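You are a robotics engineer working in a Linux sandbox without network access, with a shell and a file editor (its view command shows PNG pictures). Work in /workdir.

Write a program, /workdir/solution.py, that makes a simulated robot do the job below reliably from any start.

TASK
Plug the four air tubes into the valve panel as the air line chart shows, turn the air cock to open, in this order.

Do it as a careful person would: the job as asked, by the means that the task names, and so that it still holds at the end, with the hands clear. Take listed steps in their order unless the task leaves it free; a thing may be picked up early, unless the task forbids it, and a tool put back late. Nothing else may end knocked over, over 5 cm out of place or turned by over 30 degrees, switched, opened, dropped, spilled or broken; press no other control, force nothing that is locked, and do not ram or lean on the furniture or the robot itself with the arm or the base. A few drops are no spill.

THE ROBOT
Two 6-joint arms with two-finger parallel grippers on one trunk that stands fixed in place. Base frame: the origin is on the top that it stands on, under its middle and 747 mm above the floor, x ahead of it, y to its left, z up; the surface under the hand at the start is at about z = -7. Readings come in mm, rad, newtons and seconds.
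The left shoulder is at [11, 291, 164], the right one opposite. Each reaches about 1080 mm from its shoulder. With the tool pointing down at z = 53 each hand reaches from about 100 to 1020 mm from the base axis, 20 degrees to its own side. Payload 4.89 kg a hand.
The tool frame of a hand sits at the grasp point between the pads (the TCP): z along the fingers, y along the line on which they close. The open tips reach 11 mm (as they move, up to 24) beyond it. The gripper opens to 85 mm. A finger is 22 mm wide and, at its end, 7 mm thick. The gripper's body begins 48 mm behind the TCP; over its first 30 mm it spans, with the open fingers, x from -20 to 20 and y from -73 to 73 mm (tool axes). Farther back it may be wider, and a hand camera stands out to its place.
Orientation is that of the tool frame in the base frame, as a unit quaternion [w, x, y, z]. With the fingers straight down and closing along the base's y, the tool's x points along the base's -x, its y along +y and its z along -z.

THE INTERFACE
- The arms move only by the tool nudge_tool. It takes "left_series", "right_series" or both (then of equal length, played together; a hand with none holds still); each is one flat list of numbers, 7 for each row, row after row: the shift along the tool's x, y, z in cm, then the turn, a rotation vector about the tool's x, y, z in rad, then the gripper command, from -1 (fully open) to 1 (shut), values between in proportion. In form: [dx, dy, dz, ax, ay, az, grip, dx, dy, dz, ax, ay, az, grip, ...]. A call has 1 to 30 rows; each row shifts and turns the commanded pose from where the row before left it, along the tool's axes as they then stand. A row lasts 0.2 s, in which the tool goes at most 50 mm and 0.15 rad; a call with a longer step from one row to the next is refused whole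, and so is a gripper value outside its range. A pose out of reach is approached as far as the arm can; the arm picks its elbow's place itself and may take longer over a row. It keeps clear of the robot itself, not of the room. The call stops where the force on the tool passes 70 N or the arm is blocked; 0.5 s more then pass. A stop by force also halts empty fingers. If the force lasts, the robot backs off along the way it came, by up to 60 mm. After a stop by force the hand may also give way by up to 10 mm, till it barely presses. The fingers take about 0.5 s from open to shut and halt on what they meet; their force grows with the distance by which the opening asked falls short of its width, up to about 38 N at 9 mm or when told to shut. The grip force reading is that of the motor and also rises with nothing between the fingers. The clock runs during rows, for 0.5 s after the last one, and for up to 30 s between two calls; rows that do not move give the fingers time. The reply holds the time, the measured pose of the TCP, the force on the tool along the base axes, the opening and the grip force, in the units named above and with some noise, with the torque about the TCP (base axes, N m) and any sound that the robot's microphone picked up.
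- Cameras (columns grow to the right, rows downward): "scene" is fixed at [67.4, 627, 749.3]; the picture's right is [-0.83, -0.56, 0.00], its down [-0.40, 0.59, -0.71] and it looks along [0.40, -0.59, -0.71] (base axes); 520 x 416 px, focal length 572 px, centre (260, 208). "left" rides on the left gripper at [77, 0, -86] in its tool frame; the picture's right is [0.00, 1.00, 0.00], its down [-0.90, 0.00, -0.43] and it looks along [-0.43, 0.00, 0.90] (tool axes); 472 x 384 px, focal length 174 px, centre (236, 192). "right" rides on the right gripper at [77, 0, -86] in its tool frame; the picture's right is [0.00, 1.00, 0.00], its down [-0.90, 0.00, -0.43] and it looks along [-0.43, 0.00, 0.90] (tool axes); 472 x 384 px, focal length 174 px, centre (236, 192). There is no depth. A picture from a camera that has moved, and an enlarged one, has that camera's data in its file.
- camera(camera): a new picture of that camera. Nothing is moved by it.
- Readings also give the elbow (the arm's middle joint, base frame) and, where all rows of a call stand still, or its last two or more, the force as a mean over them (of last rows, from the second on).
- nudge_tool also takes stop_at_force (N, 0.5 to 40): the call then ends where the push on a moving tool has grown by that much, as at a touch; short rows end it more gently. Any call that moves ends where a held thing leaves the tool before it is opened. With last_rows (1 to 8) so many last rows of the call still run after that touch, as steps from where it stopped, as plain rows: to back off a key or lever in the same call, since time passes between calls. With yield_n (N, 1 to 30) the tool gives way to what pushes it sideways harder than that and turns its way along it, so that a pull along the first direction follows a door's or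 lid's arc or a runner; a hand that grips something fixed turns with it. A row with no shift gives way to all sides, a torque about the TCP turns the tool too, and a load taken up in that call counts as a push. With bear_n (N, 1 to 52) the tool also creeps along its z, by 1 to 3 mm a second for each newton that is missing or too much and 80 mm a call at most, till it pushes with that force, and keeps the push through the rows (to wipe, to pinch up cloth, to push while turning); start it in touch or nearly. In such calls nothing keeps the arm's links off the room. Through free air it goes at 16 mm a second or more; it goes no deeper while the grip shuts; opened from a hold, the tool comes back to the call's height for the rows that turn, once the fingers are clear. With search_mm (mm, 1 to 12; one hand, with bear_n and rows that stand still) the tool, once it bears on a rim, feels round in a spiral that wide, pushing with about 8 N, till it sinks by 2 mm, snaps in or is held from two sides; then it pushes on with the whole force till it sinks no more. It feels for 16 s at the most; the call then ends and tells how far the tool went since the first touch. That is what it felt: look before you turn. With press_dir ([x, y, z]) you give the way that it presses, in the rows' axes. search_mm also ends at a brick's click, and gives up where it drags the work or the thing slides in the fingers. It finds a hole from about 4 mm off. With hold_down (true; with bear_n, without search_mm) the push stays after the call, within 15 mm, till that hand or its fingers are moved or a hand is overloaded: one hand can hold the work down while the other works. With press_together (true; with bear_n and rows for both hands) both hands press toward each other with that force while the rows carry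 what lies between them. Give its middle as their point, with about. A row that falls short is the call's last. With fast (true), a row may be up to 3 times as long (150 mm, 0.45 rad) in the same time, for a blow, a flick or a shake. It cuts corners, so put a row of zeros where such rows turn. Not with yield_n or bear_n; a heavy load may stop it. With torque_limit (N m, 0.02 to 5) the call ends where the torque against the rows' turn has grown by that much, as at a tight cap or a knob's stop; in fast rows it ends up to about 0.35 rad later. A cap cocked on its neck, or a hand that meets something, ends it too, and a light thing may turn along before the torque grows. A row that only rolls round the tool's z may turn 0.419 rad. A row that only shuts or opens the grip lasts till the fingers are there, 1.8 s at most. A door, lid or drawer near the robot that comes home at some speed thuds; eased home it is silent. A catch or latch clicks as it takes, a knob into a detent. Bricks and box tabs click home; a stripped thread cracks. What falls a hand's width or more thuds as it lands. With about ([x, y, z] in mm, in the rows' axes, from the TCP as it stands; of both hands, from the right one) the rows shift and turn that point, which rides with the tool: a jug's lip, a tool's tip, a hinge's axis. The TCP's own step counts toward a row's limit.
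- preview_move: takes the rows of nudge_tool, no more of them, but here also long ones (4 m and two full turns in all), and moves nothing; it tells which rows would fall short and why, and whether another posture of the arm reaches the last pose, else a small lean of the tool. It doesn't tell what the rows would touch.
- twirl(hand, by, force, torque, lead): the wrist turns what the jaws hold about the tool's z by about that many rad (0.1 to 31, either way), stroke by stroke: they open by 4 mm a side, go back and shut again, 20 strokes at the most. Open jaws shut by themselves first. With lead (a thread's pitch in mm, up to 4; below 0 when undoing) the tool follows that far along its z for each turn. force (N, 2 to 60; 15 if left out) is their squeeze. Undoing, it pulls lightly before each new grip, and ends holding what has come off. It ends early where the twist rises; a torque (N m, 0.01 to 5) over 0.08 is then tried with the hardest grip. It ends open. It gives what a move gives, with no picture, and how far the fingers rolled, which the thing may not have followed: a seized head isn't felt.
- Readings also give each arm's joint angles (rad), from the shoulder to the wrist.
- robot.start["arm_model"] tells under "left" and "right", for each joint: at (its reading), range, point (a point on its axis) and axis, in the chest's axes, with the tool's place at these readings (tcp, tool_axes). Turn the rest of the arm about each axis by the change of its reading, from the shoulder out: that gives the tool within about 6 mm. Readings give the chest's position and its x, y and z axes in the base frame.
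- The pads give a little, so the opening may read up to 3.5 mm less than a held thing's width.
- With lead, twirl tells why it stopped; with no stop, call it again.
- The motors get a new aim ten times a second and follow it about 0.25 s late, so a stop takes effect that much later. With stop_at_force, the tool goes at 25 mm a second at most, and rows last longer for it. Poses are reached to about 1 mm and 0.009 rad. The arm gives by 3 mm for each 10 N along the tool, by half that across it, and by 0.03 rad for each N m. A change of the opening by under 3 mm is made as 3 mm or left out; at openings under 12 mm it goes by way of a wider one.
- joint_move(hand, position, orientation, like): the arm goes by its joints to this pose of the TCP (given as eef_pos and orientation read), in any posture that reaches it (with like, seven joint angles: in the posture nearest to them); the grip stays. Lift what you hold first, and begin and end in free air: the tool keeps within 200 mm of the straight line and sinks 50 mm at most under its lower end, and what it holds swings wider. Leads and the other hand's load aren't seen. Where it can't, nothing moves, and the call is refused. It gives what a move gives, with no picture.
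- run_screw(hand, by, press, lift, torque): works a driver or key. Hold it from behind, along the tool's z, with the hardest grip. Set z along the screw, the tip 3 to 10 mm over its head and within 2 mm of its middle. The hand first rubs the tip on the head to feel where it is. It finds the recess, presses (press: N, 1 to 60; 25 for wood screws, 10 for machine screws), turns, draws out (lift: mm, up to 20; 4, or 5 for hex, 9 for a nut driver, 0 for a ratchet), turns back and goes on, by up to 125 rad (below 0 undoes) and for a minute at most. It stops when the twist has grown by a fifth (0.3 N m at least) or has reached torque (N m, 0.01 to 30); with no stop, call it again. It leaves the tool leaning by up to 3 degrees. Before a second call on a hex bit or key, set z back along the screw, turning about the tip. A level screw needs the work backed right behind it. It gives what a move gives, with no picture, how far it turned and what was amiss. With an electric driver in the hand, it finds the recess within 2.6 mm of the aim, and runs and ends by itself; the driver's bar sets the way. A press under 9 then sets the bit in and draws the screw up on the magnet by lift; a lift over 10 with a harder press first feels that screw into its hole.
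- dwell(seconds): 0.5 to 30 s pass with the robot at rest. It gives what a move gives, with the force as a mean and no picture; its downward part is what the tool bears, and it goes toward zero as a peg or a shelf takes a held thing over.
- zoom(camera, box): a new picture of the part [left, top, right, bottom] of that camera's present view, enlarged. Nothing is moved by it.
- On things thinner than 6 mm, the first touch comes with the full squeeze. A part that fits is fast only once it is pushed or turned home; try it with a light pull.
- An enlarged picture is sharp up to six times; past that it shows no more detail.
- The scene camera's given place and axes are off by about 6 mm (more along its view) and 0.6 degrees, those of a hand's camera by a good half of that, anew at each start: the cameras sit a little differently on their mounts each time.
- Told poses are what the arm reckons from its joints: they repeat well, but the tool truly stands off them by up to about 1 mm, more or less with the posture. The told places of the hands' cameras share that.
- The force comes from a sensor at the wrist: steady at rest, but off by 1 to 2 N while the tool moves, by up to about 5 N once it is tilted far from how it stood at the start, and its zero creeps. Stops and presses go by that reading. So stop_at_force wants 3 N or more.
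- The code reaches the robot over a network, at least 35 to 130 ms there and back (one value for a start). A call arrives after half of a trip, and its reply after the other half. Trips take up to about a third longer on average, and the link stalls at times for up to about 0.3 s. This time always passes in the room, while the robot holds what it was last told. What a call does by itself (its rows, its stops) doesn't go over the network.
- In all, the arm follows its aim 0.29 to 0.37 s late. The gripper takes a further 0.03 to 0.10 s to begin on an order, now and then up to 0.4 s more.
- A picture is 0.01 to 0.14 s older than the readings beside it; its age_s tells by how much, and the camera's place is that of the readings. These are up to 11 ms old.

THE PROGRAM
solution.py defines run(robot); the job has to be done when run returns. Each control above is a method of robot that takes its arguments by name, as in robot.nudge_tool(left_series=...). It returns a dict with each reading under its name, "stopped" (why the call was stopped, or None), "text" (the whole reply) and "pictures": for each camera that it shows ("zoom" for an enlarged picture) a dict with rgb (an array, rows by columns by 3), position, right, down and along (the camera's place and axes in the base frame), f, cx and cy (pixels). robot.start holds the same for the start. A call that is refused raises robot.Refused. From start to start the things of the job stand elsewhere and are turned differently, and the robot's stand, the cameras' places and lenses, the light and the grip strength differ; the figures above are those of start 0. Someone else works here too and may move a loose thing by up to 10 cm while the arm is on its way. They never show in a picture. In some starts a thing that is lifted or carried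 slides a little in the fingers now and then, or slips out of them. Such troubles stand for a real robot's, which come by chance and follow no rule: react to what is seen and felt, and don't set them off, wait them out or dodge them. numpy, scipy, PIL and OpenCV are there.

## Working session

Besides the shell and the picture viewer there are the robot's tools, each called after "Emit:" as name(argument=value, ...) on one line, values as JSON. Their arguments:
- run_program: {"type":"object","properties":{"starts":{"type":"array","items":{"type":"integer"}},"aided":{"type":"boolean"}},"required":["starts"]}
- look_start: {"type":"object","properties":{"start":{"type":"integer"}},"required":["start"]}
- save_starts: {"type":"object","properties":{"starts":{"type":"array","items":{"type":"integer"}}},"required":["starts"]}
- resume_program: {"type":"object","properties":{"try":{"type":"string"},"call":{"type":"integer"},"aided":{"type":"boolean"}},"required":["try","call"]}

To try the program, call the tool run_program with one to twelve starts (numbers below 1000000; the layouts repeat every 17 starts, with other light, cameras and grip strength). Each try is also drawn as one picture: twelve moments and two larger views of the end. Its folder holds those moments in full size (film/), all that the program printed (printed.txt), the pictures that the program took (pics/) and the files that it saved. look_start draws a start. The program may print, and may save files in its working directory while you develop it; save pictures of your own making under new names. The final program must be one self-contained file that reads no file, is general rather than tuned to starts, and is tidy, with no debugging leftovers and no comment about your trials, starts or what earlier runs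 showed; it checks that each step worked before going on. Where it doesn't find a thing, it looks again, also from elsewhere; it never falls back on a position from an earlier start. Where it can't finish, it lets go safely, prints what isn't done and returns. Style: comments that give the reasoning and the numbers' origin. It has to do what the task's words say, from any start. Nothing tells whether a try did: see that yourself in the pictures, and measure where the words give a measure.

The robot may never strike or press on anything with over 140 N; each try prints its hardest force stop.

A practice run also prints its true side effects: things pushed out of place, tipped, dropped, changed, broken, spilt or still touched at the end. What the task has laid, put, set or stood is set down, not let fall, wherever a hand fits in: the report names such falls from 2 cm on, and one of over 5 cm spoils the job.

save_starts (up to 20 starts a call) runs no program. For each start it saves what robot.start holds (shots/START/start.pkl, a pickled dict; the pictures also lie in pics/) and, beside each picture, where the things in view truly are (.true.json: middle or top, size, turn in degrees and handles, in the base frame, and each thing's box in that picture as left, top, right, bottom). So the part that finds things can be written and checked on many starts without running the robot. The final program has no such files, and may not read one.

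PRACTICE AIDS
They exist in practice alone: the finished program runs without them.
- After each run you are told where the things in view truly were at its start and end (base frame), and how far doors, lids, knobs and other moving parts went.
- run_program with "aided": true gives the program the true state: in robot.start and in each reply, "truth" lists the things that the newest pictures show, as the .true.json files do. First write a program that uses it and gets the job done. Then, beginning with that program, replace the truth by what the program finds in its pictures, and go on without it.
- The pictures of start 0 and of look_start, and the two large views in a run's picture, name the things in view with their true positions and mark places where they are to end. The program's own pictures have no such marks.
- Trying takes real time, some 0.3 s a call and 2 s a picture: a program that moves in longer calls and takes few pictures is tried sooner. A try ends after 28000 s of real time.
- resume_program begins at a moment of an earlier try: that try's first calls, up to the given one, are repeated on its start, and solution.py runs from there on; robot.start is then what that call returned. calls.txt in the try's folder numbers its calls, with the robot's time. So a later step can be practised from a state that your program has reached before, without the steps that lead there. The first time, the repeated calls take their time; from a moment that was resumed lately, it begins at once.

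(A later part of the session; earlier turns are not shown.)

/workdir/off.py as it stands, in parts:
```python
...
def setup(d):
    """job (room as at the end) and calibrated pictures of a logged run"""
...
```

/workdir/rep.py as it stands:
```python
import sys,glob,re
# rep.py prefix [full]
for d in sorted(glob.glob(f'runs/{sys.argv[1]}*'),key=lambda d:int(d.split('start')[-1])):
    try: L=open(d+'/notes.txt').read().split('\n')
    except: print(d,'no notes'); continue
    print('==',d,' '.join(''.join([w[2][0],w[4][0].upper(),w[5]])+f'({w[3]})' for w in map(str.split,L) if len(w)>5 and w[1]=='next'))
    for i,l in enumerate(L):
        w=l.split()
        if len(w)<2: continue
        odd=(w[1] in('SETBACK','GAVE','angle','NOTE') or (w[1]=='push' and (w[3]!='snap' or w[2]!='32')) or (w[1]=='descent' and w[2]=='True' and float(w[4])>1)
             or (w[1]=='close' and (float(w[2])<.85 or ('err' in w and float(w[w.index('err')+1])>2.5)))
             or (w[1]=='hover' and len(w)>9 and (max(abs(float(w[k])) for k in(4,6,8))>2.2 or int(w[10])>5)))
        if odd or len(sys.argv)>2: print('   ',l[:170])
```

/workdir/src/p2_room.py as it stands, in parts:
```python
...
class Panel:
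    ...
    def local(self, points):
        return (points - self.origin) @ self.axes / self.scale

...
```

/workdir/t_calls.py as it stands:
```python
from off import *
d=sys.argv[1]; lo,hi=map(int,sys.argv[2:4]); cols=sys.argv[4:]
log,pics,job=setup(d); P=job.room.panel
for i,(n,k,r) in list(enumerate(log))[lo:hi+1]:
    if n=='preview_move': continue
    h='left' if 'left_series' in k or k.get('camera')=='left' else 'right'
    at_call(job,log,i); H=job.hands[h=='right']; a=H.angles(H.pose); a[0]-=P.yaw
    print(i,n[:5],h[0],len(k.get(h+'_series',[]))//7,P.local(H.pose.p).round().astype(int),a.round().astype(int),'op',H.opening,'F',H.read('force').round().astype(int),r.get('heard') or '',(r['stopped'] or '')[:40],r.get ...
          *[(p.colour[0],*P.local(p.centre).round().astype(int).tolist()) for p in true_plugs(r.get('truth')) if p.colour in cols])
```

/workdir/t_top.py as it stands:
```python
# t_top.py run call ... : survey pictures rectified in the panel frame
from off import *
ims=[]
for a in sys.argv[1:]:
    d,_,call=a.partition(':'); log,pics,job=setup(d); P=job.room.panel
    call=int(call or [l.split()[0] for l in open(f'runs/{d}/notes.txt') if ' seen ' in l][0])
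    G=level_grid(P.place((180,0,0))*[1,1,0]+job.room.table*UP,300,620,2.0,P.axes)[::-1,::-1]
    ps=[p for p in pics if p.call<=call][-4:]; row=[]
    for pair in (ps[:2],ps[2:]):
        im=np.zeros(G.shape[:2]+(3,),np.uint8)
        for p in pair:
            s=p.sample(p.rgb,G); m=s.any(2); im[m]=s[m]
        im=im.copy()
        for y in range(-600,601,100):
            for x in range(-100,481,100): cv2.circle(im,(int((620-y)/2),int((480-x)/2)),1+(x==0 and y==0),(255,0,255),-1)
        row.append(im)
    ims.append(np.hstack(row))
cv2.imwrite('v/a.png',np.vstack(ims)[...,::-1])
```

Emit:
run_program(starts=[180,181,184,185,186,170,183,173,171,182,172,179], aided=true)

```text
start 180: the program ran to its end; ended at 480 s after 296 calls; force stops 0; side effects: none; picture: runs/031_start180/film.png
truly, at the start (base frame, mm): blue air tube middle [396.0, 68.0, -3.0]; blue air plug middle [325.0, 253.0, -2.0], turned 6.0 degrees; blue air plug middle [415.0, -129.0, -2.0], turned 176.0 degrees; yellow air tube middle [303.0, 132.0, -5.0]; yellow air plug middle [241.0, 323.0, -2.0], turned 18.0 degrees; yellow air plug middle [341.0, -61.0, -2.0], turned 179.0 degrees; red air tube middle [334.0, 216.0, -5.0]; red air plug middle [236.0, 387.0, -2.0], turned -140.0 degrees; red air plug middle [378.0, 23.0, -2.0], turned 4.0 degrees; green air tube middle [432.0, 184.0, -5.0]; green air plug middle [377.0, 376.0, -2.0], turned -157.0 degrees; green air plug middle [441.0, -14.0, -2.0], turned -7.0 degrees; air cock middle [239.0, -163.0, 35.0], turned to 0.0 degrees (shut 0.0, open 90.0); air line chart middle [579.0, 72.0, 120.0], turned -86.0 degrees
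truly, at the end (base frame, mm): blue air tube middle [193.0, 58.0, 146.0]; blue air plug middle [201.0, -9.0, 49.0], turned -123.0 degrees; blue air plug middle [158.0, 147.0, 49.0], turned 64.0 degrees; yellow air tube middle [181.0, 181.0, 135.0]; yellow air plug middle [141.0, 277.0, 49.0], turned -74.0 degrees; yellow air plug middle [164.0, 114.0, 49.0], turned 38.0 degrees; red air tube middle [202.0, -5.0, 148.0]; red air plug middle [171.0, 81.0, 49.0], turned -85.0 degrees; red air plug middle [215.0, -78.0, 49.0], turned 58.0 degrees; green air tube middle [191.0, 116.0, 141.0]; green air plug middle [156.0, 209.0, 49.0], turned -113.0 degrees; green air plug middle [178.0, 48.0, 49.0], turned 57.0 degrees; air cock middle [272.0, -184.0, 35.0], turned to 90.0 degrees (shut 0.0, open 90.0)
truly, parts that move: air cock turns from 0 (shut) to 90 (open) degrees: 0 at the start, 0 to 90 on the way, 90 at the end
real time 780 cpu 46

start 181: the program ran to its end; ended at 484 s after 305 calls; force stops 0; side effects: none; picture: runs/031_start181/film.png
truly, at the start (base frame, mm): blue air tube middle [186.0, 109.0, 4.0]; blue air plug middle [65.0, 271.0, 7.0], turned 37.0 degrees; blue air plug middle [302.0, -57.0, 7.0], turned -147.0 degrees; yellow air tube middle [326.0, -7.0, 6.0]; yellow air plug middle [254.0, 179.0, 7.0], turned 8.0 degrees; yellow air plug middle [440.0, -171.0, 7.0], turned -137.0 degrees; red air tube middle [264.0, 82.0, 4.0]; red air plug middle [138.0, 240.0, 7.0], turned 127.0 degrees; red air plug middle [405.0, -62.0, 7.0], turned 151.0 degrees; green air tube middle [251.0, 147.0, 5.0]; green air plug middle [142.0, 317.0, 7.0], turned -144.0 degrees; green air plug middle [339.0, -34.0, 7.0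], turned 1.0 degrees; air cock middle [275.0, -239.0, 46.0], turned to 0.0 degrees (shut 0.0, open 90.0); air line chart middle [443.0, 224.0, 141.0], turned -59.0 degrees
truly, at the end (base frame, mm): blue air tube middle [140.0, -34.0, 160.0]; blue air plug middle [81.0, 43.0, 61.0], turned -86.0 degrees; blue air plug middle [181.0, -98.0, 61.0], turned 71.0 degrees; yellow air tube middle [83.0, 85.0, 154.0]; yellow air plug middle [100.0, 12.0, 61.0], turned -93.0 degrees; yellow air plug middle [18.0, 168.0, 61.0], turned 35.0 degrees; red air tube middle [173.0, -84.0, 161.0]; red air plug middle [118.0, -18.0, 61.0], turned -176.0 degrees; red air plug middle [220.0, -162.0, 61.0], turned -14.0 degrees; green air tube middle [116.0, 21.0, 157.0]; green air plug middle [137.0, -48.0, 61.0], turned -139.0 degrees; green air plug middle [57.0, 105.0, 61.0], turned 104.0 degrees; air cock middle [316.0, -249.0, 46.0], turned to 90.0 degrees (shut 0.0, open 90.0)
truly, parts that move: air cock turns from 0 (shut) to 90 (open) degrees: 0 at the start, 0 to 90 on the way, 90 at the end
real time 770 cpu 47

start 184: the program ran to its end; ended at 575 s after 371 calls; force stops 0; side effects: none; picture: runs/031_start184/film.png
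truly, at the start (base frame, mm): blue air tube middle [353.0, -80.0, -5.0]; blue air plug middle [378.0, 120.0, -2.0], turned 177.0 degrees; blue air plug middle [308.0, -277.0, -2.0], turned -14.0 degrees; yellow air tube middle [397.0, -125.0, -2.0]; yellow air plug middle [445.0, 59.0, -2.0], turned -37.0 degrees; yellow air plug middle [431.0, -302.0, 0.0], turned -108.0 degrees; red air tube middle [452.0, 86.0, 2.0]; red air plug middle [509.0, 277.0, -2.0], turned 173.0 degrees; red air plug middle [423.0, -111.0, -2.0], turned -18.0 degrees; green air tube middle [430.0, -30.0, -4.0]; green air plug middle [460.0, 167.0, -2.0], turned -179.0 degrees; green air plug middle [362.0, -219.0, -2.0], turned -44.0 degrees; air cock middle [198.0, -243.0, 37.0], turned to 0.0 degrees (shut 0.0, open 90.0); air line chart middle [624.0, -27.0, 130.0], turned -99.0 degrees
truly, at the end (base frame, mm): blue air tube middle [221.0, 20.0, 151.0]; blue air plug middle [215.0, -77.0, 51.0], turned 107.0 degrees; blue air plug middle [225.0, 93.0, 52.0], turned -36.0 degrees; yellow air tube middle [236.0, 136.0, 146.0]; yellow air plug middle [256.0, 228.0, 51.0], turned 167.0 degrees; yellow air plug middle [221.0, 58.0, 51.0], turned -66.0 degrees; red air tube middle [217.0, -55.0, 148.0]; red air plug middle [205.0, -150.0, 51.0], turned -132.0 degrees; red air plug middle [216.0, 23.0, 52.0], turned -100.0 degrees; green air tube middle [233.0, 83.0, 151.0]; green air plug middle [246.0, 155.0, 51.0], turned 132.0 degrees; green air plug middle [212.0, -12.0, 51.0], turned -57.0 degrees; air cock middle [223.0, -276.0, 37.0], turned to 90.0 degrees (shut 0.0, open 90.0)
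truly, parts that move: air cock turns from 0 (shut) to 90 (open) degrees: 0 at the start, 0 to 90 on the way, 90 at the end
real time 952 cpu 64

start 185: the program ran to its end; ended at 480 s after 314 calls; force stops 2, the hardest at 105 N; side effects: none; picture: runs/031_start185/film.png
truly, at the start (base frame, mm): blue air tube middle [235.0, 101.0, -4.0]; blue air plug middle [211.0, 301.0, -2.0], turned 0.0 degrees; blue air plug middle [300.0, -84.0, -2.0], turned -141.0 degrees; yellow air tube middle [352.0, -56.0, -4.0]; yellow air plug middle [336.0, 145.0, -2.0], turned -179.0 degrees; yellow air plug middle [367.0, -256.0, -2.0], turned 1.0 degrees; red air tube middle [340.0, 157.0, -4.0]; red air plug middle [290.0, 352.0, -2.0], turned 13.0 degrees; red air plug middle [388.0, -39.0, -2.0], turned -169.0 degrees; green air tube middle [363.0, 56.0, 2.0]; green air plug middle [327.0, 249.0, -1.0], turned -24.0 degrees; green air plug middle [443.0, -127.0, -1.0], turned -135.0 degrees; air cock middle [237.0, -233.0, 36.0], turned to 0.0 degrees (shut 0.0, open 90.0); air line chart middle [546.0, 73.0, 122.0], turned -78.0 degrees
truly, at the end (base frame, mm): blue air tube middle [172.0, 0.0, 151.0]; blue air plug middle [199.0, -76.0, 50.0], turned -122.0 degrees; blue air plug middle [156.0, 83.0, 50.0], turned 23.0 degrees; yellow air tube middle [161.0, 138.0, 150.0]; yellow air plug middle [163.0, 50.0, 50.0], turned 153.0 degrees; yellow air plug middle [141.0, 217.0, 50.0], turned 3.0 degrees; red air tube middle [213.0, -112.0, 111.0]; red air plug middle [214.0, -146.0, 50.0], turned -139.0 degrees; red air plug middle [170.0, 16.0, 50.0], turned 44.0 degrees; green air tube middle [167.0, 56.0, 149.0]; green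 air plug middle [155.0, 147.0, 50.0], turned -102.0 degrees; green air plug middle [176.0, -17.0, 50.0], turned 50.0 degrees; air cock middle [270.0, -255.0, 36.0], turned to 90.0 degrees (shut 0.0, open 90.0)
truly, parts that move: air cock turns from 0 (shut) to 90 (open) degrees: 0 at the start, 0 to 90 on the way, 90 at the end
real time 783 cpu 52

start 186: the program ran to its end; ended at 499 s after 304 calls; force stops 0; side effects: none; picture: runs/031_start186/film.png
truly, at the start (base frame, mm): blue air tube middle [313.0, 110.0, 7.0]; blue air plug middle [316.0, 310.0, 5.0], turned -57.0 degrees; blue air plug middle [350.0, -86.0, 5.0], turned -123.0 degrees; yellow air tube middle [399.0, -57.0, 2.0]; yellow air plug middle [429.0, 141.0, 4.0], turned 175.0 degrees; yellow air plug middle [348.0, -252.0, 4.0], turned -17.0 degrees; red air tube middle [327.0, -11.0, 2.0]; red air plug middle [319.0, 190.0, 4.0], turned -178.0 degrees; red air plug middle [337.0, -213.0, 4.0], turned 3.0 degrees; green air tube middle [482.0, 51.0, 2.0]; green air plug middle [484.0, 252.0, 4.0], turned 138.0 degrees; green air plug middle [486.0, -151.0, 4.0], turned 158.0 degrees; air cock middle [265.0, -198.0, 42.0], turned to 0.0 degrees (shut 0.0, open 90.0); air line chart middle [642.0, 57.0, 121.0], turned -86.0 degrees
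truly, at the end (base frame, mm): blue air tube middle [260.0, 60.0, 154.0]; blue air plug middle [257.0, -37.0, 56.0], turned 127.0 degrees; blue air plug middle [243.0, 128.0, 56.0], turned -40.0 degrees; yellow air tube middle [249.0, 182.0, 157.0]; yellow air plug middle [253.0, 261.0, 56.0], turned 153.0 degrees; yellow air plug middle [244.0, 93.0, 56.0], turned -30.0 degrees; red air tube middle [268.0, -37.0, 151.0]; red air plug middle [258.0, -108.0, 56.0], turned -137.0 degrees; red air plug middle [244.0, 60.0, 56.0], turned 49.0 degrees; green air tube middle [249.0, 117.0, 156.0]; green air plug middle [245.0, 26.0, 56.0], turned 131.0 degrees; green air plug middle [254.0, 190.0, 56.0], turned -36.0 degrees; air cock middle [294.0, -226.0, 42.0], turned to 90.0 degrees (shut 0.0, open 90.0)
truly, parts that move: air cock turns from 0 (shut) to 90 (open) degrees: 0 at the start, 0 to 90 on the way, 90 at the end
real time 757 cpu 59

start 170: the program ran to its end; ended at 592 s after 379 calls; force stops 0; side effects: none; picture: runs/031_start170/film.png
truly, at the start (base frame, mm): blue air tube middle [402.0, 107.0, -2.0]; blue air plug middle [393.0, 307.0, -1.0], turned 7.0 degrees; blue air plug middle [370.0, -90.0, 0.0], turned -177.0 degrees; yellow air tube middle [404.0, -102.0, -3.0]; yellow air plug middle [399.0, 96.0, -1.0], turned -147.0 degrees; yellow air plug middle [457.0, -292.0, -1.0], turned 18.0 degrees; red air tube middle [457.0, 65.0, -3.0]; red air plug middle [491.0, 262.0, -1.0], turned 162.0 degrees; red air plug middle [458.0, -135.0, -1.0], turned -6.0 degrees; green air tube middle [492.0, -2.0, -3.0]; green air plug middle [490.0, 199.0, -1.0], turned 175.0 degrees; green air plug middle [497.0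, -202.0, -1.0], turned -8.0 degrees; air cock middle [263.0, -229.0, 37.0], turned to 0.0 degrees (shut 0.0, open 90.0); air line chart middle [630.0, 104.0, 118.0], turned -95.0 degrees
truly, at the end (base frame, mm): blue air tube middle [244.0, 31.0, 149.0]; blue air plug middle [235.0, 99.0, 51.0], turned 150.0 degrees; blue air plug middle [252.0, -67.0, 52.0], turned -55.0 degrees; yellow air tube middle [237.0, 152.0, 152.0]; yellow air plug middle [243.0, 234.0, 51.0], turned 177.0 degrees; yellow air plug middle [237.0, 64.0, 51.0], turned -32.0 degrees; red air tube middle [258.0, -65.0, 149.0]; red air plug middle [254.0, -138.0, 51.0], turned -153.0 degrees; red air plug middle [238.0, 30.0, 52.0], turned 83.0 degrees; green air tube middle [258.0, 87.0, 150.0]; green air plug middle [245.0, 162.0, 51.0], turned -135.0 degrees; green air plug middle [239.0, -4.0, 51.0], turned -142.0 degrees; air cock middle [292.0, -256.0, 37.0], turned to 90.0 degrees (shut 0.0, open 90.0)
truly, parts that move: air cock turns from 0 (shut) to 90 (open) degrees: 0 at the start, 0 to 90 on the way, 90 at the end
real time 940 cpu 63

start 183: the program ran to its end; ended at 572 s after 379 calls; force stops 0; side effects: none; picture: runs/031_start183/film.png
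truly, at the start (base frame, mm): blue air tube middle [311.0, 215.0, 0.0]; blue air plug middle [230.0, 399.0, 0.0], turned -157.0 degrees; blue air plug middle [399.0, 34.0, 1.0], turned 25.0 degrees; yellow air tube middle [315.0, 109.0, -2.0]; yellow air plug middle [306.0, 309.0, 0.0], turned -4.0 degrees; yellow air plug middle [349.0, -89.0, 0.0], turned -163.0 degrees; red air tube middle [448.0, 32.0, -2.0]; red air plug middle [430.0, 232.0, 0.0], turned -174.0 degrees; red air plug middle [469.0, -168.0, 0.0], turned 7.0 degrees; green air tube middle [504.0, 128.0, -2.0]; green air plug middle [441.0, 318.0, 0.0], turned -153.0 degrees; green air plug middle [545.0, -67.0, 0.0], turned 4.0 degrees; air cock middle [269.0, -166.0, 38.0], turned to 0.0 degrees (shut 0.0, open 90.0); air line chart middle [630.0, 207.0, 118.0], turned -82.0 degrees
truly, at the end (base frame, mm): blue air tube middle [221.0, 80.0, 151.0]; blue air plug middle [241.0, -9.0, 52.0], turned 144.0 degrees; blue air plug middle [207.0, 151.0, 52.0], turned -1.0 degrees; yellow air tube middle [207.0, 203.0, 153.0]; yellow air plug middle [200.0, 284.0, 52.0], turned 158.0 degrees; yellow air plug middle [212.0, 118.0, 52.0], turned -32.0 degrees; red air tube middle [244.0, -15.0, 147.0]; red air plug middle [216.0, 84.0, 52.0], turned -130.0 degrees; red air plug middle [251.0, -78.0, 52.0], turned 55.0 degrees; green air tube middle [211.0, 140.0, 152.0]; green air plug middle [222.0, 51.0, 52.0], turned 173.0 degrees; green air plug middle [210.0, 214.0, 52.0], turned 30.0 degrees; air cock middle [301.0, -190.0, 38.0], turned to 90.0 degrees (shut 0.0, open 90.0)
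truly, parts that move: air cock turns from 0 (shut) to 90 (open) degrees: 0 at the start, 0 to 90 on the way, 90 at the end
real time 900 cpu 55

start 173: the program ran to its end; ended at 850 s after 568 calls; force stops 0; side effects: none; picture: runs/031_start173/film.png
truly, at the start (base frame, mm): blue air tube middle [286.0, 105.0, 0.0]; blue air plug middle [234.0, 298.0, 3.0], turned 4.0 degrees; blue air plug middle [359.0, -83.0, 3.0], turned -157.0 degrees; yellow air tube middle [442.0, 30.0, 0.0]; yellow air plug middle [362.0, 215.0, 3.0], turned -156.0 degrees; yellow air plug middle [515.0, -158.0, 3.0], turned 28.0 degrees; red air tube middle [342.0, 69.0, 0.0]; red air plug middle [294.0, 266.0, 3.0], turned -167.0 degrees; red air plug middle [391.0, -126.0, 3.0], turned 14.0 degrees; green air tube middle [539.0, -1.0, 4.0]; green air plug middle [435.0, 151.0, 3.0], turned -130.0 degrees; green air plug middle [696.0, -100.0, 4.0], turned 23.0 degrees; air cock middle [279.0, -207.0, 42.0], turned to 0.0 degrees (shut 0.0, open 90.0); air line chart middle [599.0, 180.0, 140.0], turned -77.0 degrees
truly, at the end (base frame, mm): blue air tube middle [234.0, 13.0, 139.0]; blue air plug middle [187.0, 114.0, 56.0], turned -92.0 degrees; blue air plug middle [236.0, -48.0, 56.0], turned 44.0 degrees; yellow air tube middle [182.0, 172.0, 156.0]; yellow air plug middle [195.0, 80.0, 56.0], turned 154.0 degrees; yellow air plug middle [167.0, 250.0, 56.0], turned -27.0 degrees; red air tube middle [250.0, -50.0, 147.0]; red air plug middle [203.0, 46.0, 56.0], turned -136.0 degrees; red air plug middle [252.0, -118.0, 56.0], turned 61.0 degrees; green air tube middle [211.0, 118.0, 146.0]; green air plug middle [211.0, 13.0,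 56.0], turned 145.0 degrees; green air plug middle [184.0, 180.0, 56.0], turned -76.0 degrees; air cock middle [314.0, -229.0, 42.0], turned to 90.0 degrees (shut 0.0, open 90.0)
truly, parts that move: air cock turns from 0 (shut) to 90 (open) degrees: 0 at the start, 0 to 90 on the way, 90 at the end
real time 1360 cpu 65

start 171: the program ran to its end; ended at 458 s after 294 calls; force stops 0; side effects: none; picture: runs/031_start171/film.png
truly, at the start (base frame, mm): blue air tube middle [383.0, -87.0, 2.0]; blue air plug middle [372.0, 114.0, 5.0], turned -174.0 degrees; blue air plug middle [371.0, -288.0, 5.0], turned -6.0 degrees; yellow air tube middle [339.0, -10.0, 2.0]; yellow air plug middle [357.0, 189.0, 5.0], turned -1.0 degrees; yellow air plug middle [298.0, -204.0, 5.0], turned 176.0 degrees; red air tube middle [397.0, -65.0, 4.0]; red air plug middle [463.0, 125.0, 5.0], turned -20.0 degrees; red air plug middle [327.0, -255.0, 5.0], turned 159.0 degrees; green air tube middle [550.0, 16.0, 2.0]; green air plug middle [570.0, 213.0, 5.0], turned -177.0 degrees; green air plug middle [485.0, -174.0, 5.0], turned -26.0 degrees; air cock middle [201.0, -233.0, 44.0], turned to 0.0 degrees (shut 0.0, open 90.0); air line chart middle [641.0, -73.0, 132.0], turned -105.0 degrees
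truly, at the end (base frame, mm): blue air tube middle [252.0, 25.0, 158.0]; blue air plug middle [232.0, -69.0, 58.0], turned 121.0 degrees; blue air plug middle [258.0, 99.0, 58.0], turned -53.0 degrees; yellow air tube middle [270.0, 158.0, 158.0]; yellow air plug middle [300.0, 232.0, 58.0], turned 124.0 degrees; yellow air plug middle [250.0, 65.0, 59.0], turned -56.0 degrees; red air tube middle [241.0, -48.0, 157.0]; red air plug middle [242.0, 31.0, 58.0], turned 148.0 degrees; red air plug middle [216.0, -141.0, 58.0], turned -121.0 degrees; green air tube middle [263.0, 75.0, 159.0]; green air plug middle [284.0, 160.0, 58.0], turned -145.0 degrees; green air plug middle [235.0, -4.0, 58.0], turned -24.0 degrees; air cock middle [223.0, -268.0, 44.0], turned to 90.0 degrees (shut 0.0, open 90.0)
truly, parts that move: air cock turns from 0 (shut) to 90 (open) degrees: 0 at the start, 0 to 90 on the way, 90 at the end
real time 729 cpu 47

start 182: the program ran to its end; ended at 740 s after 517 calls; force stops 0; side effects: none; picture: runs/031_start182/film.png
truly, at the start (base frame, mm): blue air tube middle [272.0, 190.0, -4.0]; blue air plug middle [256.0, 389.0, -1.0], turned -5.0 degrees; blue air plug middle [332.0, 1.0, -1.0], turned -146.0 degrees; yellow air tube middle [456.0, 67.0, -4.0]; yellow air plug middle [338.0, 227.0, -1.0], turned -122.0 degrees; yellow air plug middle [562.0, -102.0, -1.0], turned 25.0 degrees; red air tube middle [385.0, 172.0, -1.0]; red air plug middle [367.0, 372.0, -1.0], turned 7.0 degrees; red air plug middle [392.0, -29.0, -1.0], turned 179.0 degrees; green air tube middle [497.0, 64.0, -1.0]; green air plug middle [402.0, 236.0, -1.0], turned -161.0 degrees; green air plug middle [618.0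, -89.0, 0.0], turned -70.0 degrees; air cock middle [276.0, -156.0, 36.0], turned to 0.0 degrees (shut 0.0, open 90.0); air line chart middle [583.0, 226.0, 127.0], turned -81.0 degrees
truly, at the end (base frame, mm): blue air tube middle [239.0, 62.0, 141.0]; blue air plug middle [238.0, -1.0, 50.0], turned -112.0 degrees; blue air plug middle [195.0, 156.0, 50.0], turned 46.0 degrees; yellow air tube middle [212.0, 250.0, 99.0]; yellow air plug middle [202.0, 123.0, 50.0], turned 119.0 degrees; yellow air plug middle [179.0, 288.0, 50.0], turned -44.0 degrees; red air tube middle [245.0, 1.0, 147.0]; red air plug middle [209.0, 90.0, 50.0], turned -112.0 degrees; red air plug middle [252.0, -70.0, 50.0], turned 32.0 degrees; green air tube middle [237.0, 117.0, 132.0]; green air plug middle [194.0, 219.0, 50.0], turned -34.0 degrees; green air plug middle [215.0, 57.0, 50.0], turned -1.0 degrees; air cock middle [309.0, -178.0, 36.0], turned to 90.0 degrees (shut 0.0, open 90.0)
truly, parts that move: air cock turns from 0 (shut) to 90 (open) degrees: 0 at the start, 0 to 90 on the way, 90 at the end
real time 1242 cpu 64

start 172: the program ran to its end; ended at 484 s after 304 calls; force stops 0; side effects: none; picture: runs/031_start172/film.png
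truly, at the start (base frame, mm): blue air tube middle [322.0, 74.0, 1.0]; blue air plug middle [323.0, 275.0, 3.0], turned -7.0 degrees; blue air plug middle [336.0, -127.0, 3.0], turned -174.0 degrees; yellow air tube middle [369.0, 98.0, 1.0]; yellow air plug middle [362.0, 299.0, 3.0], turned 2.0 degrees; yellow air plug middle [373.0, -104.0, 3.0], turned -180.0 degrees; red air tube middle [411.0, 122.0, 3.0]; red air plug middle [417.0, 321.0, 4.0], turned -10.0 degrees; red air plug middle [423.0, -79.0, 3.0], turned -175.0 degrees; green air tube middle [402.0, 30.0, 3.0]; green air plug middle [415.0, 217.0, 4.0], turned -61.0 degrees; green air plug middle [403.0, -167.0, 3.0], turned 8.0 degrees; air cock middle [256.0, -214.0, 41.0], turned to 0.0 degrees (shut 0.0, open 90.0); air line chart middle [603.0, 119.0, 133.0], turned -84.0 degrees
truly, at the end (base frame, mm): blue air tube middle [231.0, 43.0, 152.0]; blue air plug middle [238.0, -53.0, 55.0], turned 147.0 degrees; blue air plug middle [215.0, 110.0, 55.0], turned -40.0 degrees; yellow air tube middle [215.0, 172.0, 155.0]; yellow air plug middle [217.0, 76.0, 55.0], turned 159.0 degrees; yellow air plug middle [216.0, 245.0, 55.0], turned -29.0 degrees; red air tube middle [243.0, -48.0, 154.0]; red air plug middle [220.0, 42.0, 56.0], turned -91.0 degrees; red air plug middle [243.0, -125.0, 55.0], turned 15.0 degrees; green air tube middle [248.0, 102.0, 135.0]; green air plug middle [222.0, 8.0, 55.0], turned 135.0 degrees; green air plug middle [221.0, 174.0, 55.0], turned -23.0 degrees; air cock middle [286.0, -240.0, 41.0], turned to 90.0 degrees (shut 0.0, open 90.0)
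truly, parts that move: air cock turns from 0 (shut) to 90 (open) degrees: 0 at the start, 0 to 90 on the way, 90 at the end
real time 758 cpu 45

start 179: the program ran to its end; ended at 568 s after 357 calls; force stops 0; side effects: none; picture: runs/031_start179/film.png
truly, at the start (base frame, mm): blue air tube middle [393.0, -70.0, -4.0]; blue air plug middle [327.0, 102.0, -2.0], turned -121.0 degrees; blue air plug middle [387.0, -264.0, -2.0], turned -24.0 degrees; yellow air tube middle [336.0, 40.0, -5.0]; yellow air plug middle [334.0, 242.0, -3.0], turned -173.0 degrees; yellow air plug middle [315.0, -161.0, -3.0], turned -6.0 degrees; red air tube middle [377.0, 149.0, -5.0]; red air plug middle [310.0, 338.0, -3.0], turned -154.0 degrees; red air plug middle [411.0, -50.0, -3.0], turned 5.0 degrees; green air tube middle [424.0, 55.0, -5.0]; green air plug middle [424.0, 256.0, -3.0], turned -9.0 degrees; green air plug middle [468.0, -140.0, -3.0], turned -160.0 degrees; air cock middle [264.0, -253.0, 37.0], turned to 0.0 degrees (shut 0.0, open 90.0); air line chart middle [575.0, 117.0, 125.0], turned -76.0 degrees
truly, at the end (base frame, mm): blue air tube middle [214.0, -37.0, 78.0]; blue air plug middle [181.0, 81.0, 52.0], turned 144.0 degrees; blue air plug middle [226.0, -88.0, 52.0], turned 89.0 degrees; yellow air tube middle [170.0, 142.0, 151.0]; yellow air plug middle [188.0, 46.0, 52.0], turned 153.0 degrees; yellow air plug middle [166.0, 222.0, 52.0], turned -28.0 degrees; red air tube middle [233.0, -88.0, 147.0]; red air plug middle [240.0, -161.0, 52.0], turned -141.0 degrees; red air plug middle [194.0, 10.0, 52.0], turned 63.0 degrees; green air tube middle [209.0, 79.0, 146.0]; green air plug middle [202.0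, -25.0, 52.0], turned 139.0 degrees; green air plug middle [180.0, 148.0, 52.0], turned -39.0 degrees; air cock middle [299.0, -277.0, 37.0], turned to 90.0 degrees (shut 0.0, open 90.0)
truly, parts that move: air cock turns from 0 (shut) to 90 (open) degrees: 0 at the start, 0 to 90 on the way, 90 at the end
real time 846 cpu 54
```

```bash
cd /workdir && python rep.py 031 | cut -c1-140
```

```text
== runs/031_start170 gRB(-1) bR1(-1) bLC(0) rLD(-2) rR3(-1) yR2(-1) yLA(0) gR4(-3) gLB(0)
    89 SETBACK no loose plug was found where a hand can take it
    93 SETBACK no loose plug was found where a hand can take it
    101 SETBACK no loose plug was found where a hand can take it
    372 NOTE turn [-11.3  10.5   3. ]  None [79.9]
    373 NOTE turn [-1.7  2.  -0.2] stopped in row 14 (right hand): the forc None [90.0]
    377 angle 89.75
== runs/031_start171 yR2(0) yRA(0) rR3(-3) rRD(0) bR1(0) bLC(0) gLB(-9) gR4(0)
    77 hover true-model away -1.9 side 1.0 up -0.5 tilt 6 nose.away 4
    160 hover true-model away -0.4 side 0.9 up -2.5 tilt 1 nose.away 1
    190 hover true-model away -1.4 side 1.1 up -0.2 tilt 6 nose.away 6
    287 NOTE turn [-8.7 15.9 10.1]  None [80.0]
    288 NOTE turn [-1.8  2.8  4.3] stopped in row 15 (right hand): the forc None [90.0]
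    292 angle 89.5
== runs/031_start172 rLD(-2) rL3(-2) bR1(-1) bRC(0) yR2(-1) yRA(0) gRB(-2) gL4(-9)
    282 hover true-model away 1.0 side -0.2 up -1.2 tilt 7 nose.away 6
    297 NOTE turn [-22.1  19.2   4. ]  None [74.2]
    298 NOTE turn [-2.2 -0.4  0.5] stopped in row 19 (right hand): the forc None [90.0]
    302 angle 89.5
== runs/031_start173 rLD(-2) rL3(0) bLC(-3) bR1(0) yR2(-5) yRA(-1) gRB(-3) gR~(-26) gR~(-29) gR~(-28) gL4(-2) gL~(-29) gL~(-31) gR~(-28) gR4
    114 hover true-model away 2.5 side 0.2 up -0.3 tilt 1 nose.away -1
    194 close 0.98 [-0.2 -0.6  0. ] [0. 0.] err 2.7 dz -1.4 ang 1
    253 NOTE beside [ 446. -272.  -43.] err 1.9 dz -1.9 ang 1
    253 NOTE freeing [8, 16, 20, 32, 38] 2 2.0
    382 SETBACK the plugs stay where no hand can take them to their ports
    396 close 0.98 [-0.3  5.4  1.2] [0.03 0.  ] err 4.4 dz -3.7 ang 10
    396 SETBACK no room for the left hand at the green plug
    462 SETBACK the plugs stay where no hand can take them to their ports
    549 NOTE unseen A
    561 NOTE turn [-15.6   8.4   1.2]  None [71.7]
    562 NOTE turn [-0.9 -0.6 -0.3] stopped in row 23 (right hand): the forc None [90.0]
    566 angle 89.5
== runs/031_start179 rLD(0) rL3(0) rR~(-27) rL3(0) bLC(-1) bL1(0) yR2(-2) yRA(-2) gRB(-3) gR4(0)
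    99 close 0.97 [-1.4 -0.7 -1.9] [0. 0.] err 3.2 dz 2.1 ang 1
    101 descent True False 4.5
    105 descent True False 4.4
    109 descent True False 4.6
    113 descent True False 4.5
    116 SETBACK the fingers find no room beside the red plug
    132 descent True False 3.6
    154 close 0.95 [-4.3 -0.2  2.3] [0. 0.] err 2.8 dz 2.3 ang 2
    162 hover true-model away 2.9 side 0.9 up 0.4 tilt 1 nose.away 0
    332 push 32 None [2.8, -1.2, -7.7] 9.1 1.5 1.5 3 ): it sank and bears a
    333 push 50 snap None 18.5 0.3 1.1 5 
    340 NOTE unseen A
    350 NOTE turn [-16.2  10.1   5.1]  None [79.5]
    351 NOTE turn [-2.   1.3  0.1] stopped in row 14 (right hand): the forc None [90.0]
    355 angle 90.0
== runs/031_start180 rLD(-1) rL3(0) bLC(-2) bL1(0) gL4(-2) gLB(0) yL2(-6) yRA(0)
    134 hover true-model away -2.3 side -0.1 up -0.9 tilt 1 nose.away -2
    289 NOTE turn [-19.7  14.8   4. ]  None [69.9]
    290 NOTE turn [0.1 0.2 0. ] stopped in row 24 (right hand): the forc None [90.0]
    294 angle 89.75
== runs/031_start181 bRC(-3) bL1(0) yL2(-21) yLA(-9) gL4(-11) gLB(-1) rRD(-3) rL3(0)
    125 descent True True 3.6
    298 NOTE turn [-14.6   3.1   1.2]  None [73.0]
    299 NOTE turn [-2.4 -0.6 -0.2] stopped in row 22 (right hand): the forc None [90.0]
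    303 angle 89.75
== runs/031_start182 rLD(-2) rL3(0) bLC(-3) bL1(0) yR2(-4) yLA(-8) yL2(-3) yL~(-30) yL~(-30) yL~(-30) yL2(-10) gL4(-2) gRB(0)
    207 SETBACK no loose plug was found where a hand can take it
    211 SETBACK no loose plug was found where a hand can take it
    219 SETBACK no loose plug was found where a hand can take it
    285 close 0.72 [22.5  0.  45.8] [0. 0.] err 61.4 dz -47.0 ang 53
    285 SETBACK the yellow plug is not where it was seen
    301 close 0.78 [ 4.1  6.1 -0.8] [0. 0.] err 2.2 dz 0.1 ang 16
    301 SETBACK the yellow plug is not where it was seen
    317 close 0.86 [4.4 6.9 0. ] [0. 0.] err 4.9 dz 0.1 ang 17
    343 close 0.88 [3.5 3.2 1.7] [0. 0.] err 6.8 dz -1.7 ang 9
    349 close 0.98 [3.4 1.5 1.4] [0. 0.] err 4.1 dz -3.1 ang 11
    371 close 0.87 [1.7 1.5 0.2] [0.03 0.  ] err 7.1 dz -1.0 ang 8
    381 hover true-model away -1.2 side 0.0 up -3.7 tilt 6 nose.away 7
    400 NOTE beside [ 379. -282.  -45.] err 1.4 dz -0.1 ang 8
    400 NOTE freeing [20, 44, 56, 68, 76] 2 25.0
    510 NOTE turn [-12.4   7.9   1.6]  None [70.9]
    511 NOTE turn [-0.3 -0.6 -0.8] stopped in row 23 (right hand): the forc None [90.0]
    515 angle 90.0
== runs/031_start183 rLD(0) rL3(0) bR1(-1) bLC(-2) gRB(-2) gL4(-3) gLB(-5) yR2(-2) yRA(-1)
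    156 close 0.96 [-1.7 -4.2  3.9] [0. 0.] err 2.8 dz 1.7 ang 4
    211 SETBACK no loose plug was found where a hand can take it
    215 SETBACK no loose plug was found where a hand can take it
    223 SETBACK no loose plug was found where a hand can take it
    293 descent True True 1.4
    372 NOTE turn [-22.1  20.2   4.8]  None [67.2]
    373 NOTE turn [-1.4  0.4 -0.2] stopped in row 26 (right hand): the forc None [90.0]
    377 angle 89.5
== runs/031_start184 bR1(-1) bLC(0) rLD(-3) rR3(-3) rRD(0) gRB(0) gL4(0) yR2(0) yRA(0)
    135 hover true-model away -1.0 side 0.1 up -0.9 tilt 6 nose.away 4
    146 SETBACK no loose plug was found where a hand can take it
    150 SETBACK no loose plug was found where a hand can take it
    158 SETBACK no loose plug was found where a hand can take it
    206 hover true-model away -0.7 side -0.2 up -1.0 tilt 6 nose.away 6
    354 NOTE unseen A
    364 NOTE turn [-16.8  25.4  11.3]  None [72.9]
    365 NOTE turn [ 0.6 -1.   0.2] stopped in row 19 (right hand): the forc None [90.0]
    369 angle 89.5
== runs/031_start185 bLC(-3) bL1(0) gL4(-6) gLB(0) rLD(-2) rL3(0) yR2(-3) yRA(-4)
    296 NOTE turn [-41.1  54.5  -5.1]  None [70.0]
    297 NOTE turn [-6.3 11.9 -3.7] stopped in row 3 (right hand): the force None [71.0]
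    298 SETBACK the right hand did not arrive: stopped in row 4 (right hand): the force on the tool passed its limit at 105 N (the readings 
    307 NOTE turn [-10.8   0.    2.7]  None [78.4]
    308 NOTE turn [-2.8 -0.2 -0.4] stopped in row 24 (right hand): the forc None [90.0]
    312 angle 89.5
== runs/031_start186 gRB(0) gL4(0) yR2(-1) yRA(0) bR1(-3) bLC(0) rLD(-10) rR3(0)
    64 close 1.0 [-0.5 -1.9  0. ] [0. 0.] err 2.8 dz -1.9 ang 0
    106 push 32 None [0.6, 1.0, -5.5] 8.7 0.8 -0.5 1 
    107 push 50 snap None 16.6 0.5 -0.7 1 
    126 close 1.0 [-2.  -1.4  0. ] [0. 0.] err 2.7 dz -1.9 ang 0
    187 descent True True 1.4
    297 NOTE turn [-20.2  20.9   7.6]  None [76.0]
    298 NOTE turn [-2.8  1.2  0.6] stopped in row 17 (right hand): the forc None [90.0]
    302 angle 89.75
```

```bash
cd /workdir && python t_calls.py 031_start185 284 312 red; python - <<'E'
from off import *
log,pics,job=setup('031_start185'); P=job.room.panel
ims=[cv2.resize(p.rgb,(590,480)) for p in pics if p.call>=284][:4]
cv2.imwrite('v/a.png',np.vstack([np.hstack(ims[:2]),np.hstack(ims[2:])])[...,::-1])
for c in (295,296,297,298):
    print(c,log[c][2]['stopped'])
    for t in log[c][2]['truth']:
        if t['name']=='red air tube': print({k:(P.local(np.array(v)).round().tolist() if k in('centre','corners') else v) for k,v in t.items()})
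E
ls runs/031_start185 runs/031_start185/film
```

```text
284 nudge r 3 [ 33 191  20] [184 -47   0] op 13.3 F [2 1 1] snap stopped in row 3 (right hand): it sank a 427.4 ('r', 11, -191, 10) ('r', 0, -18, 10)
285 nudge r 1 [ 33 191  20] [184 -47   0] op 21.2 F [1 2 0]   428.5 ('r', 11, -191, 10) ('r', 0, -18, 10)
286 nudge r 6 [113 199  68] [185 -45   0] op 21.2 F [ 1  1 -1]   430.3 ('r', 11, -191, 10) ('r', 0, -18, 10)
288 nudge r 28 [194   1  73] [ 0 50  0] op 85.2 F [ 1  2 -1]   436.6 ('r', 11, -191, 10) ('r', 0, -18, 10)
289 zoom r 0 [194   1  73] [ 0 50  0] op 85.2 F [ 1  2 -1]   None ('r', 11, -191, 10) ('r', 0, -18, 10)
291 nudge r 8 [  86 -235  136] [45 12  0] op 85.2 F [0 1 0]   440.2 ('r', 11, -191, 10) ('r', 0, -18, 10)
292 zoom r 0 [  86 -235  136] [45 12  0] op 85.2 F [0 1 0]   None ('r', 11, -191, 10) ('r', 0, -18, 10)
294 nudge r 9 [   3 -259   52] [90  0 15] op 0.0 F [1 0 0]   444.1 ('r', 11, -191, 10) ('r', 0, -18, 10)
295 nudge r 9 [   4 -258   10] [90  0 15] op 0.0 F [0 0 0]   446.5 ('r', 11, -191, 10) ('r', 0, -18, 10)
296 nudge r 27 [  16 -313    8] [92  6 14] op 0.0 F [-41  54  -5]   452.6 ('r', 13, -193, 9) ('r', 0, -19, 10)
297 nudge r 30 [  15 -312    7] [93  9 14] op 0.0 F [-6 12 -4]  stopped in row 3 (right hand): the force 453.7 ('r', 13, -193, 9) ('r', 1, -19, 10)
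298 nudge r 7 [  16 -314    5] [93  8 14] op 0.0 F [1 0 1]  stopped in row 4 (right hand): the force 454.9 ('r', 13, -193, 9) ('r', 1, -19, 10)
299 nudge r 1 [  12 -314    6] [92  4 15] op 25.7 F [-12  -2   9]   456.0 ('r', 13, -193, 10) ('r', 1, -19, 10)
300 nudge r 3 [  25 -311   65] [92  4 15] op 26.0 F [1 0 0]   457.2 ('r', 13, -192, 10) ('r', 1, -19, 10)
302 nudge r 8 [  87 -234  137] [45 12  0] op 84.8 F [1 1 0]   460.9 ('r', 13, -192, 10) ('r', 1, -19, 10)
303 zoom r 0 [  87 -234  137] [45 12  0] op 84.8 F [1 1 0]   None ('r', 13, -192, 10) ('r', 1, -19, 10)
305 nudge r 7 [  14 -326   51] [45 -1 15] op 0.0 F [ 1  0 -1]   464.5 ('r', 13, -192, 10) ('r', 1, -19, 10)
306 nudge r 8 [  15 -329   10] [45  0 15] op 0.0 F [0 0 0]   466.7 ('r', 13, -192, 10) ('r', 1, -19, 10)
307 nudge r 1 [  19 -329   10] [44  0 15] op 0.0 F [-11   0   3]   467.6 ('r', 13, -192, 10) ('r', 1, -19, 10)
308 nudge r 25 [  29 -331   10] [45  1 16] op 0.0 F [-3  0  0]  stopped in row 24 (right hand): the forc 472.8 ('r', 13, -192, 10) ('r', 1, -19, 10)
309 nudge r 6 [  23 -334   52] [45  0 15] op 0.0 F [ 0  0 -2]   474.7 ('r', 13, -192, 10) ('r', 1, -19, 10)
311 nudge r 6 [  87 -234  136] [45 12  0] op 85.2 F [0 0 0]   476.8 ('r', 13, -192, 10) ('r', 1, -19, 10)
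312 zoom r 0 [  87 -234  136] [45 12  0] op 85.2 F [0 0 0]   None ('r', 13, -192, 10) ('r', 1, -19, 10)
295 None
{'name': 'red air tube', 'centre': [29.0, -140.0, 75.0], 'corners': [[-1.0, -19.0, 28.0], [-1.0, -19.0, 28.0], [18.0, -227.0, 91.0], [49.0, -224.0, 91.0]], 'top_z': 135.0}
296 None
{'name': 'red air tube', 'centre': [29.0, -172.0, 61.0], 'corners': [[-0.0, -23.0, 30.0], [-0.0, -23.0, 30.0], [46.0, -275.0, 83.0], [52.0, -273.0, 87.0]], 'top_z': 128.0}
297 stopped in row 3 (right hand): the force on the tool passed its limit at 75 N (the readings are from after the stop); the commanded pose is now the measured one
{'name': 'red air tube', 'centre': [26.0, -166.0, 61.0], 'corners': [[0.0, -20.0, 29.0], [0.0, -20.0, 29.0], [44.0, -269.0, 80.0], [50.0, -267.0, 82.0]], 'top_z': 123.0}
298 stopped in row 4 (right hand): the force on the tool passed its limit at 105 N (the readings are from after the stop); the commanded pose is now the measured one
{'name': 'red air tube', 'centre': [21.0, -159.0, 64.0], 'corners': [[0.0, -19.0, 28.0], [0.0, -19.0, 28.0], [35.0, -258.0, 78.0], [47.0, -260.0, 73.0]], 'top_z': 119.0}
runs/031_start185:
calls.txt
film
film.png
log.pkl
notes.txt
pics
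printed.txt
room.pkl
solution.py

runs/031_start185/film:
00_0s.png
01_24s.png
02_43s.png
03_80s.png
04_109s.png
05_135s.png
06_172s.png
07_210s.png
08_272s.png
09_337s.png
10_397s.png
11_480s.png
```

View /workdir/v/a.png

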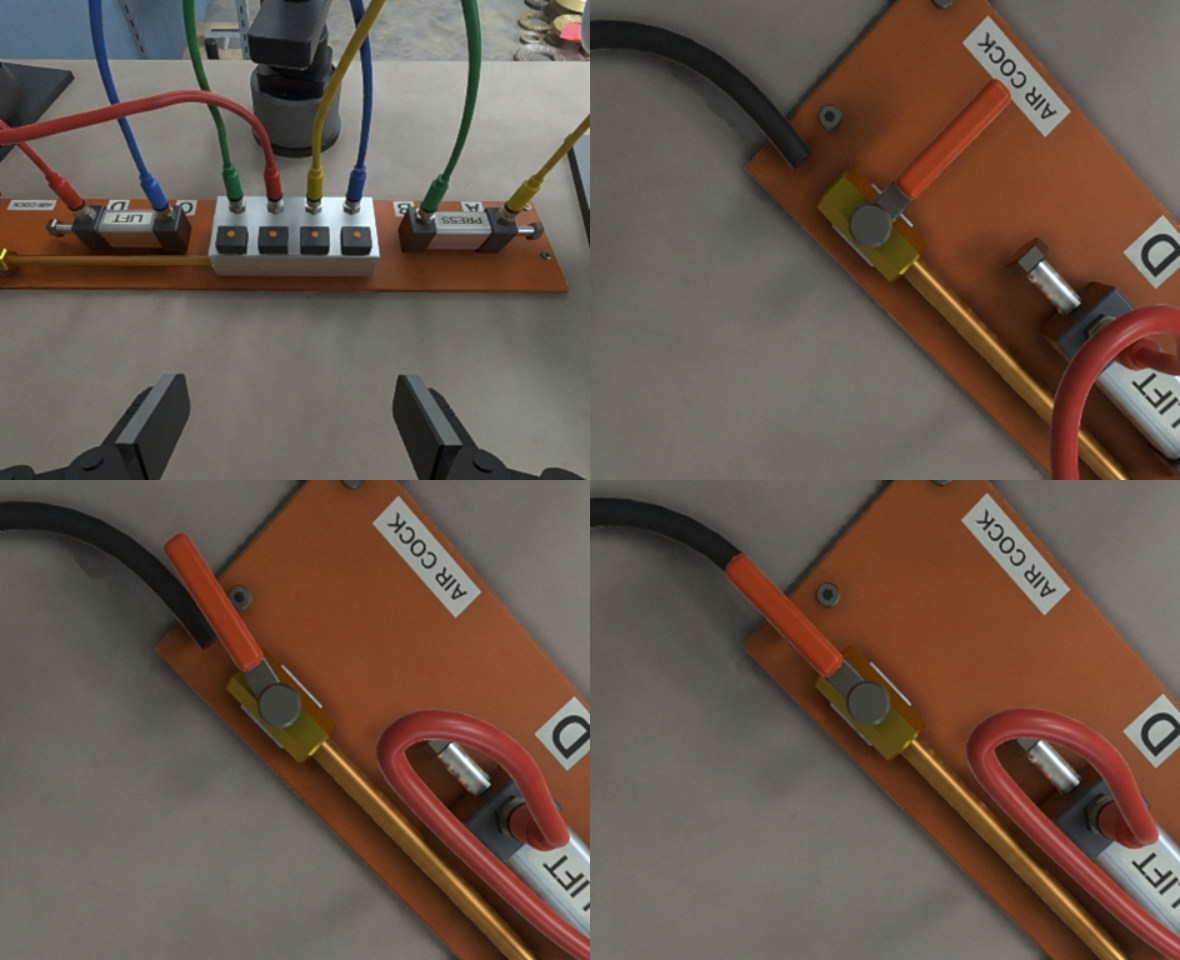

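```bash
cd /workdir && awk '$1>290' runs/031_start173/notes.txt | grep -E "seen|next|SETB" | cut -c1-150; echo; awk '$1>180&&$1<400' runs/031_start182/notes.txt | grep -E "seen|next|SETB"| cut -c1-150; echo;  awk '$1>110&&$1<200' runs/031_start184/notes.txt | grep -E "seen|next|SETB"| cut -c1-190; echo; awk '$1>180&&$1<260' runs/031_start183/notes.txt | grep -E "seen|next|SETB"| cut -c1-150; python t_land.py 031 | awk '$20>20||$20<-20||$22<230||NF<12'; python t_top.py 031_start184:146 031_start184:150 031_start182:207 031_start182:301
```

```text
300 seen [('g', 207, -278, 12), ('g', 287, 78, 12)]
300 next green -3 right B swing -45.0 lay 20.0 slant 45 
328 seen [('g', 253, 274, -12)]
328 next green -26 right ~ swing None lay None slant 0 landed r 286 b 33 (lay 20.0) nose 9 tilt -12 z 7
351 seen [('g', 221, 328, -18)]
351 next green -29 right ~ swing None lay None slant -15 landed r 295 b 45 (lay None) nose 24 tilt -18 z 7
371 seen [('g', 163, 376, 18)]
371 next green -28 right ~ swing None lay None slant 30 landed r 297 b 60 (lay None) nose 70 tilt 18 z 7
382 SETBACK the plugs stay where no hand can take them to their ports
388 seen [('g', 219, 322, 19)]
388 next green -2 left 4 swing -25.0 lay None slant 37 landed r 290 b 45 (lay None) nose 49 tilt 19 z 9
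396 SETBACK no room for the left hand at the green plug
406 seen [('g', 218, 325, 11)]
406 next green -29 left ~ swing None lay None slant -15 landed r 291 b 45 (lay None) nose 45 tilt 11 z 7
428 seen [('g', 165, 372, 12)]
428 next green -31 left ~ swing None lay None slant -15 landed r 295 b 59 (lay None) nose 68 tilt 12 z 7
450 seen [('g', 220, 324, 13)]
450 next green -28 right ~ swing None lay None slant 15 landed r 291 b 45 (lay None) nose 45 tilt 13 z 7
462 SETBACK the plugs stay where no hand can take them to their ports
492 seen [('g', 116, -146, 13), ('g', 217, 201, 40)]
492 next green -3 right 4 swing -45.0 lay 20.0 slant 45 
525 seen [('g', 248, 105, 8)]
525 next green 0 left B swing 15.0 lay None slant 45 landed r 292 b 32 (lay 20.0) nose 53 tilt 8 z 7
549 NOTE unseen A

207 seen [('y', 82, 322, 18)]
207 SETBACK no loose plug was found where a hand can take it
211 seen []
211 SETBACK no loose plug was found where a hand can take it
219 seen [('y', 82, 322, 19)]
219 SETBACK no loose plug was found where a hand can take it
247 seen [('y', 217, 199, 15), ('y', 201, -199, 7)]
247 next yellow -8 left A swing -55.0 lay 10.0 slant 45 
279 seen [('y', 184, 462, 19)]
279 next yellow -3 left 2 swing 5.0 lay None slant 30 landed r 309 b 58 (lay 10.0) nose 66 tilt 19 z 8
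285 SETBACK the yellow plug is not where it was seen
295 seen [('y', 193, 483, 11)]
295 next yellow -30 left ~ swing None lay None slant 15 landed r 332 b 58 (lay None) nose 77 tilt 11 z 7
301 SETBACK the yellow plug is not where it was seen
311 seen [('y', 200, 481, 2)]
311 next yellow -30 left ~ swing None lay None slant 0 landed r 333 b 57 (lay None) nose 71 tilt 2 z 7
337 seen [('y', 253, 435, -12)]
337 next yellow -30 left ~ swing None lay None slant -15 landed r 331 b 46 (lay None) nose -124 tilt -12 z 7
365 seen [('y', 281, 408, 4)]
365 next yellow -10 left 2 swing 5.0 lay None slant 22 landed r 333 b 39 (lay None) nose 49 tilt 4 z 7

116 seen [('y', 253, -306, 18), ('y', 218, 44, 3), ('r', 220, -118, 0), ('r', 255, 269, -2), ('g', 176, -233, 2), ('g', 220, 153, 32)]
116 next red -3 left D swing 35.0 lay -30.0 slant 45 
146 seen []
146 SETBACK no loose plug was found where a hand can take it
150 seen []
150 SETBACK no loose plug was found where a hand can take it
158 seen []
158 SETBACK no loose plug was found where a hand can take it
184 seen [('y', 251, -308, 22), ('y', 216, 46, 0), ('r', 251, -186, 0), ('r', 220, 200, 16), ('g', 176, -233, 6)]
184 next red -3 right 3 swing -45.0 lay 20.0 slant 45 

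211 seen []
211 SETBACK no loose plug was found where a hand can take it
215 seen []
215 SETBACK no loose plug was found where a hand can take it
223 seen []
223 SETBACK no loose plug was found where a hand can take it
251 seen [('y', 113, -207, 4), ('y', 127, 194, 3), ('g', 81, -172, 1), ('g', 220, 199, 9)]
251 next green -3 left 4 swing 35.0 lay -30.0 slant 45 
031_start183   gl4 sw   35 lay  -30 sl 45 pred  -60 hi  -20 z   95 lo   71 end   80 over -140 r 322 z 12
031_start170   grB sw  -35 lay   30 sl 45 pred   60 hi   73 z  102 lo   65 end  110 over   50 r 273 z 8
031_start181   rrD sw   35 lay  -30 sl 45 pred  -60 hi   56 z   95 lo   32 end   35 over  -95 r 290 z 12
031_start184   rlD sw   35 lay  -30 sl 45 pred  -60 hi  -68 z   81 lo  -65 end  -91 over   31 r 268 z 8
53 [-91.88 -14.   -10.    -3.     4.    10.8   30.48]
```

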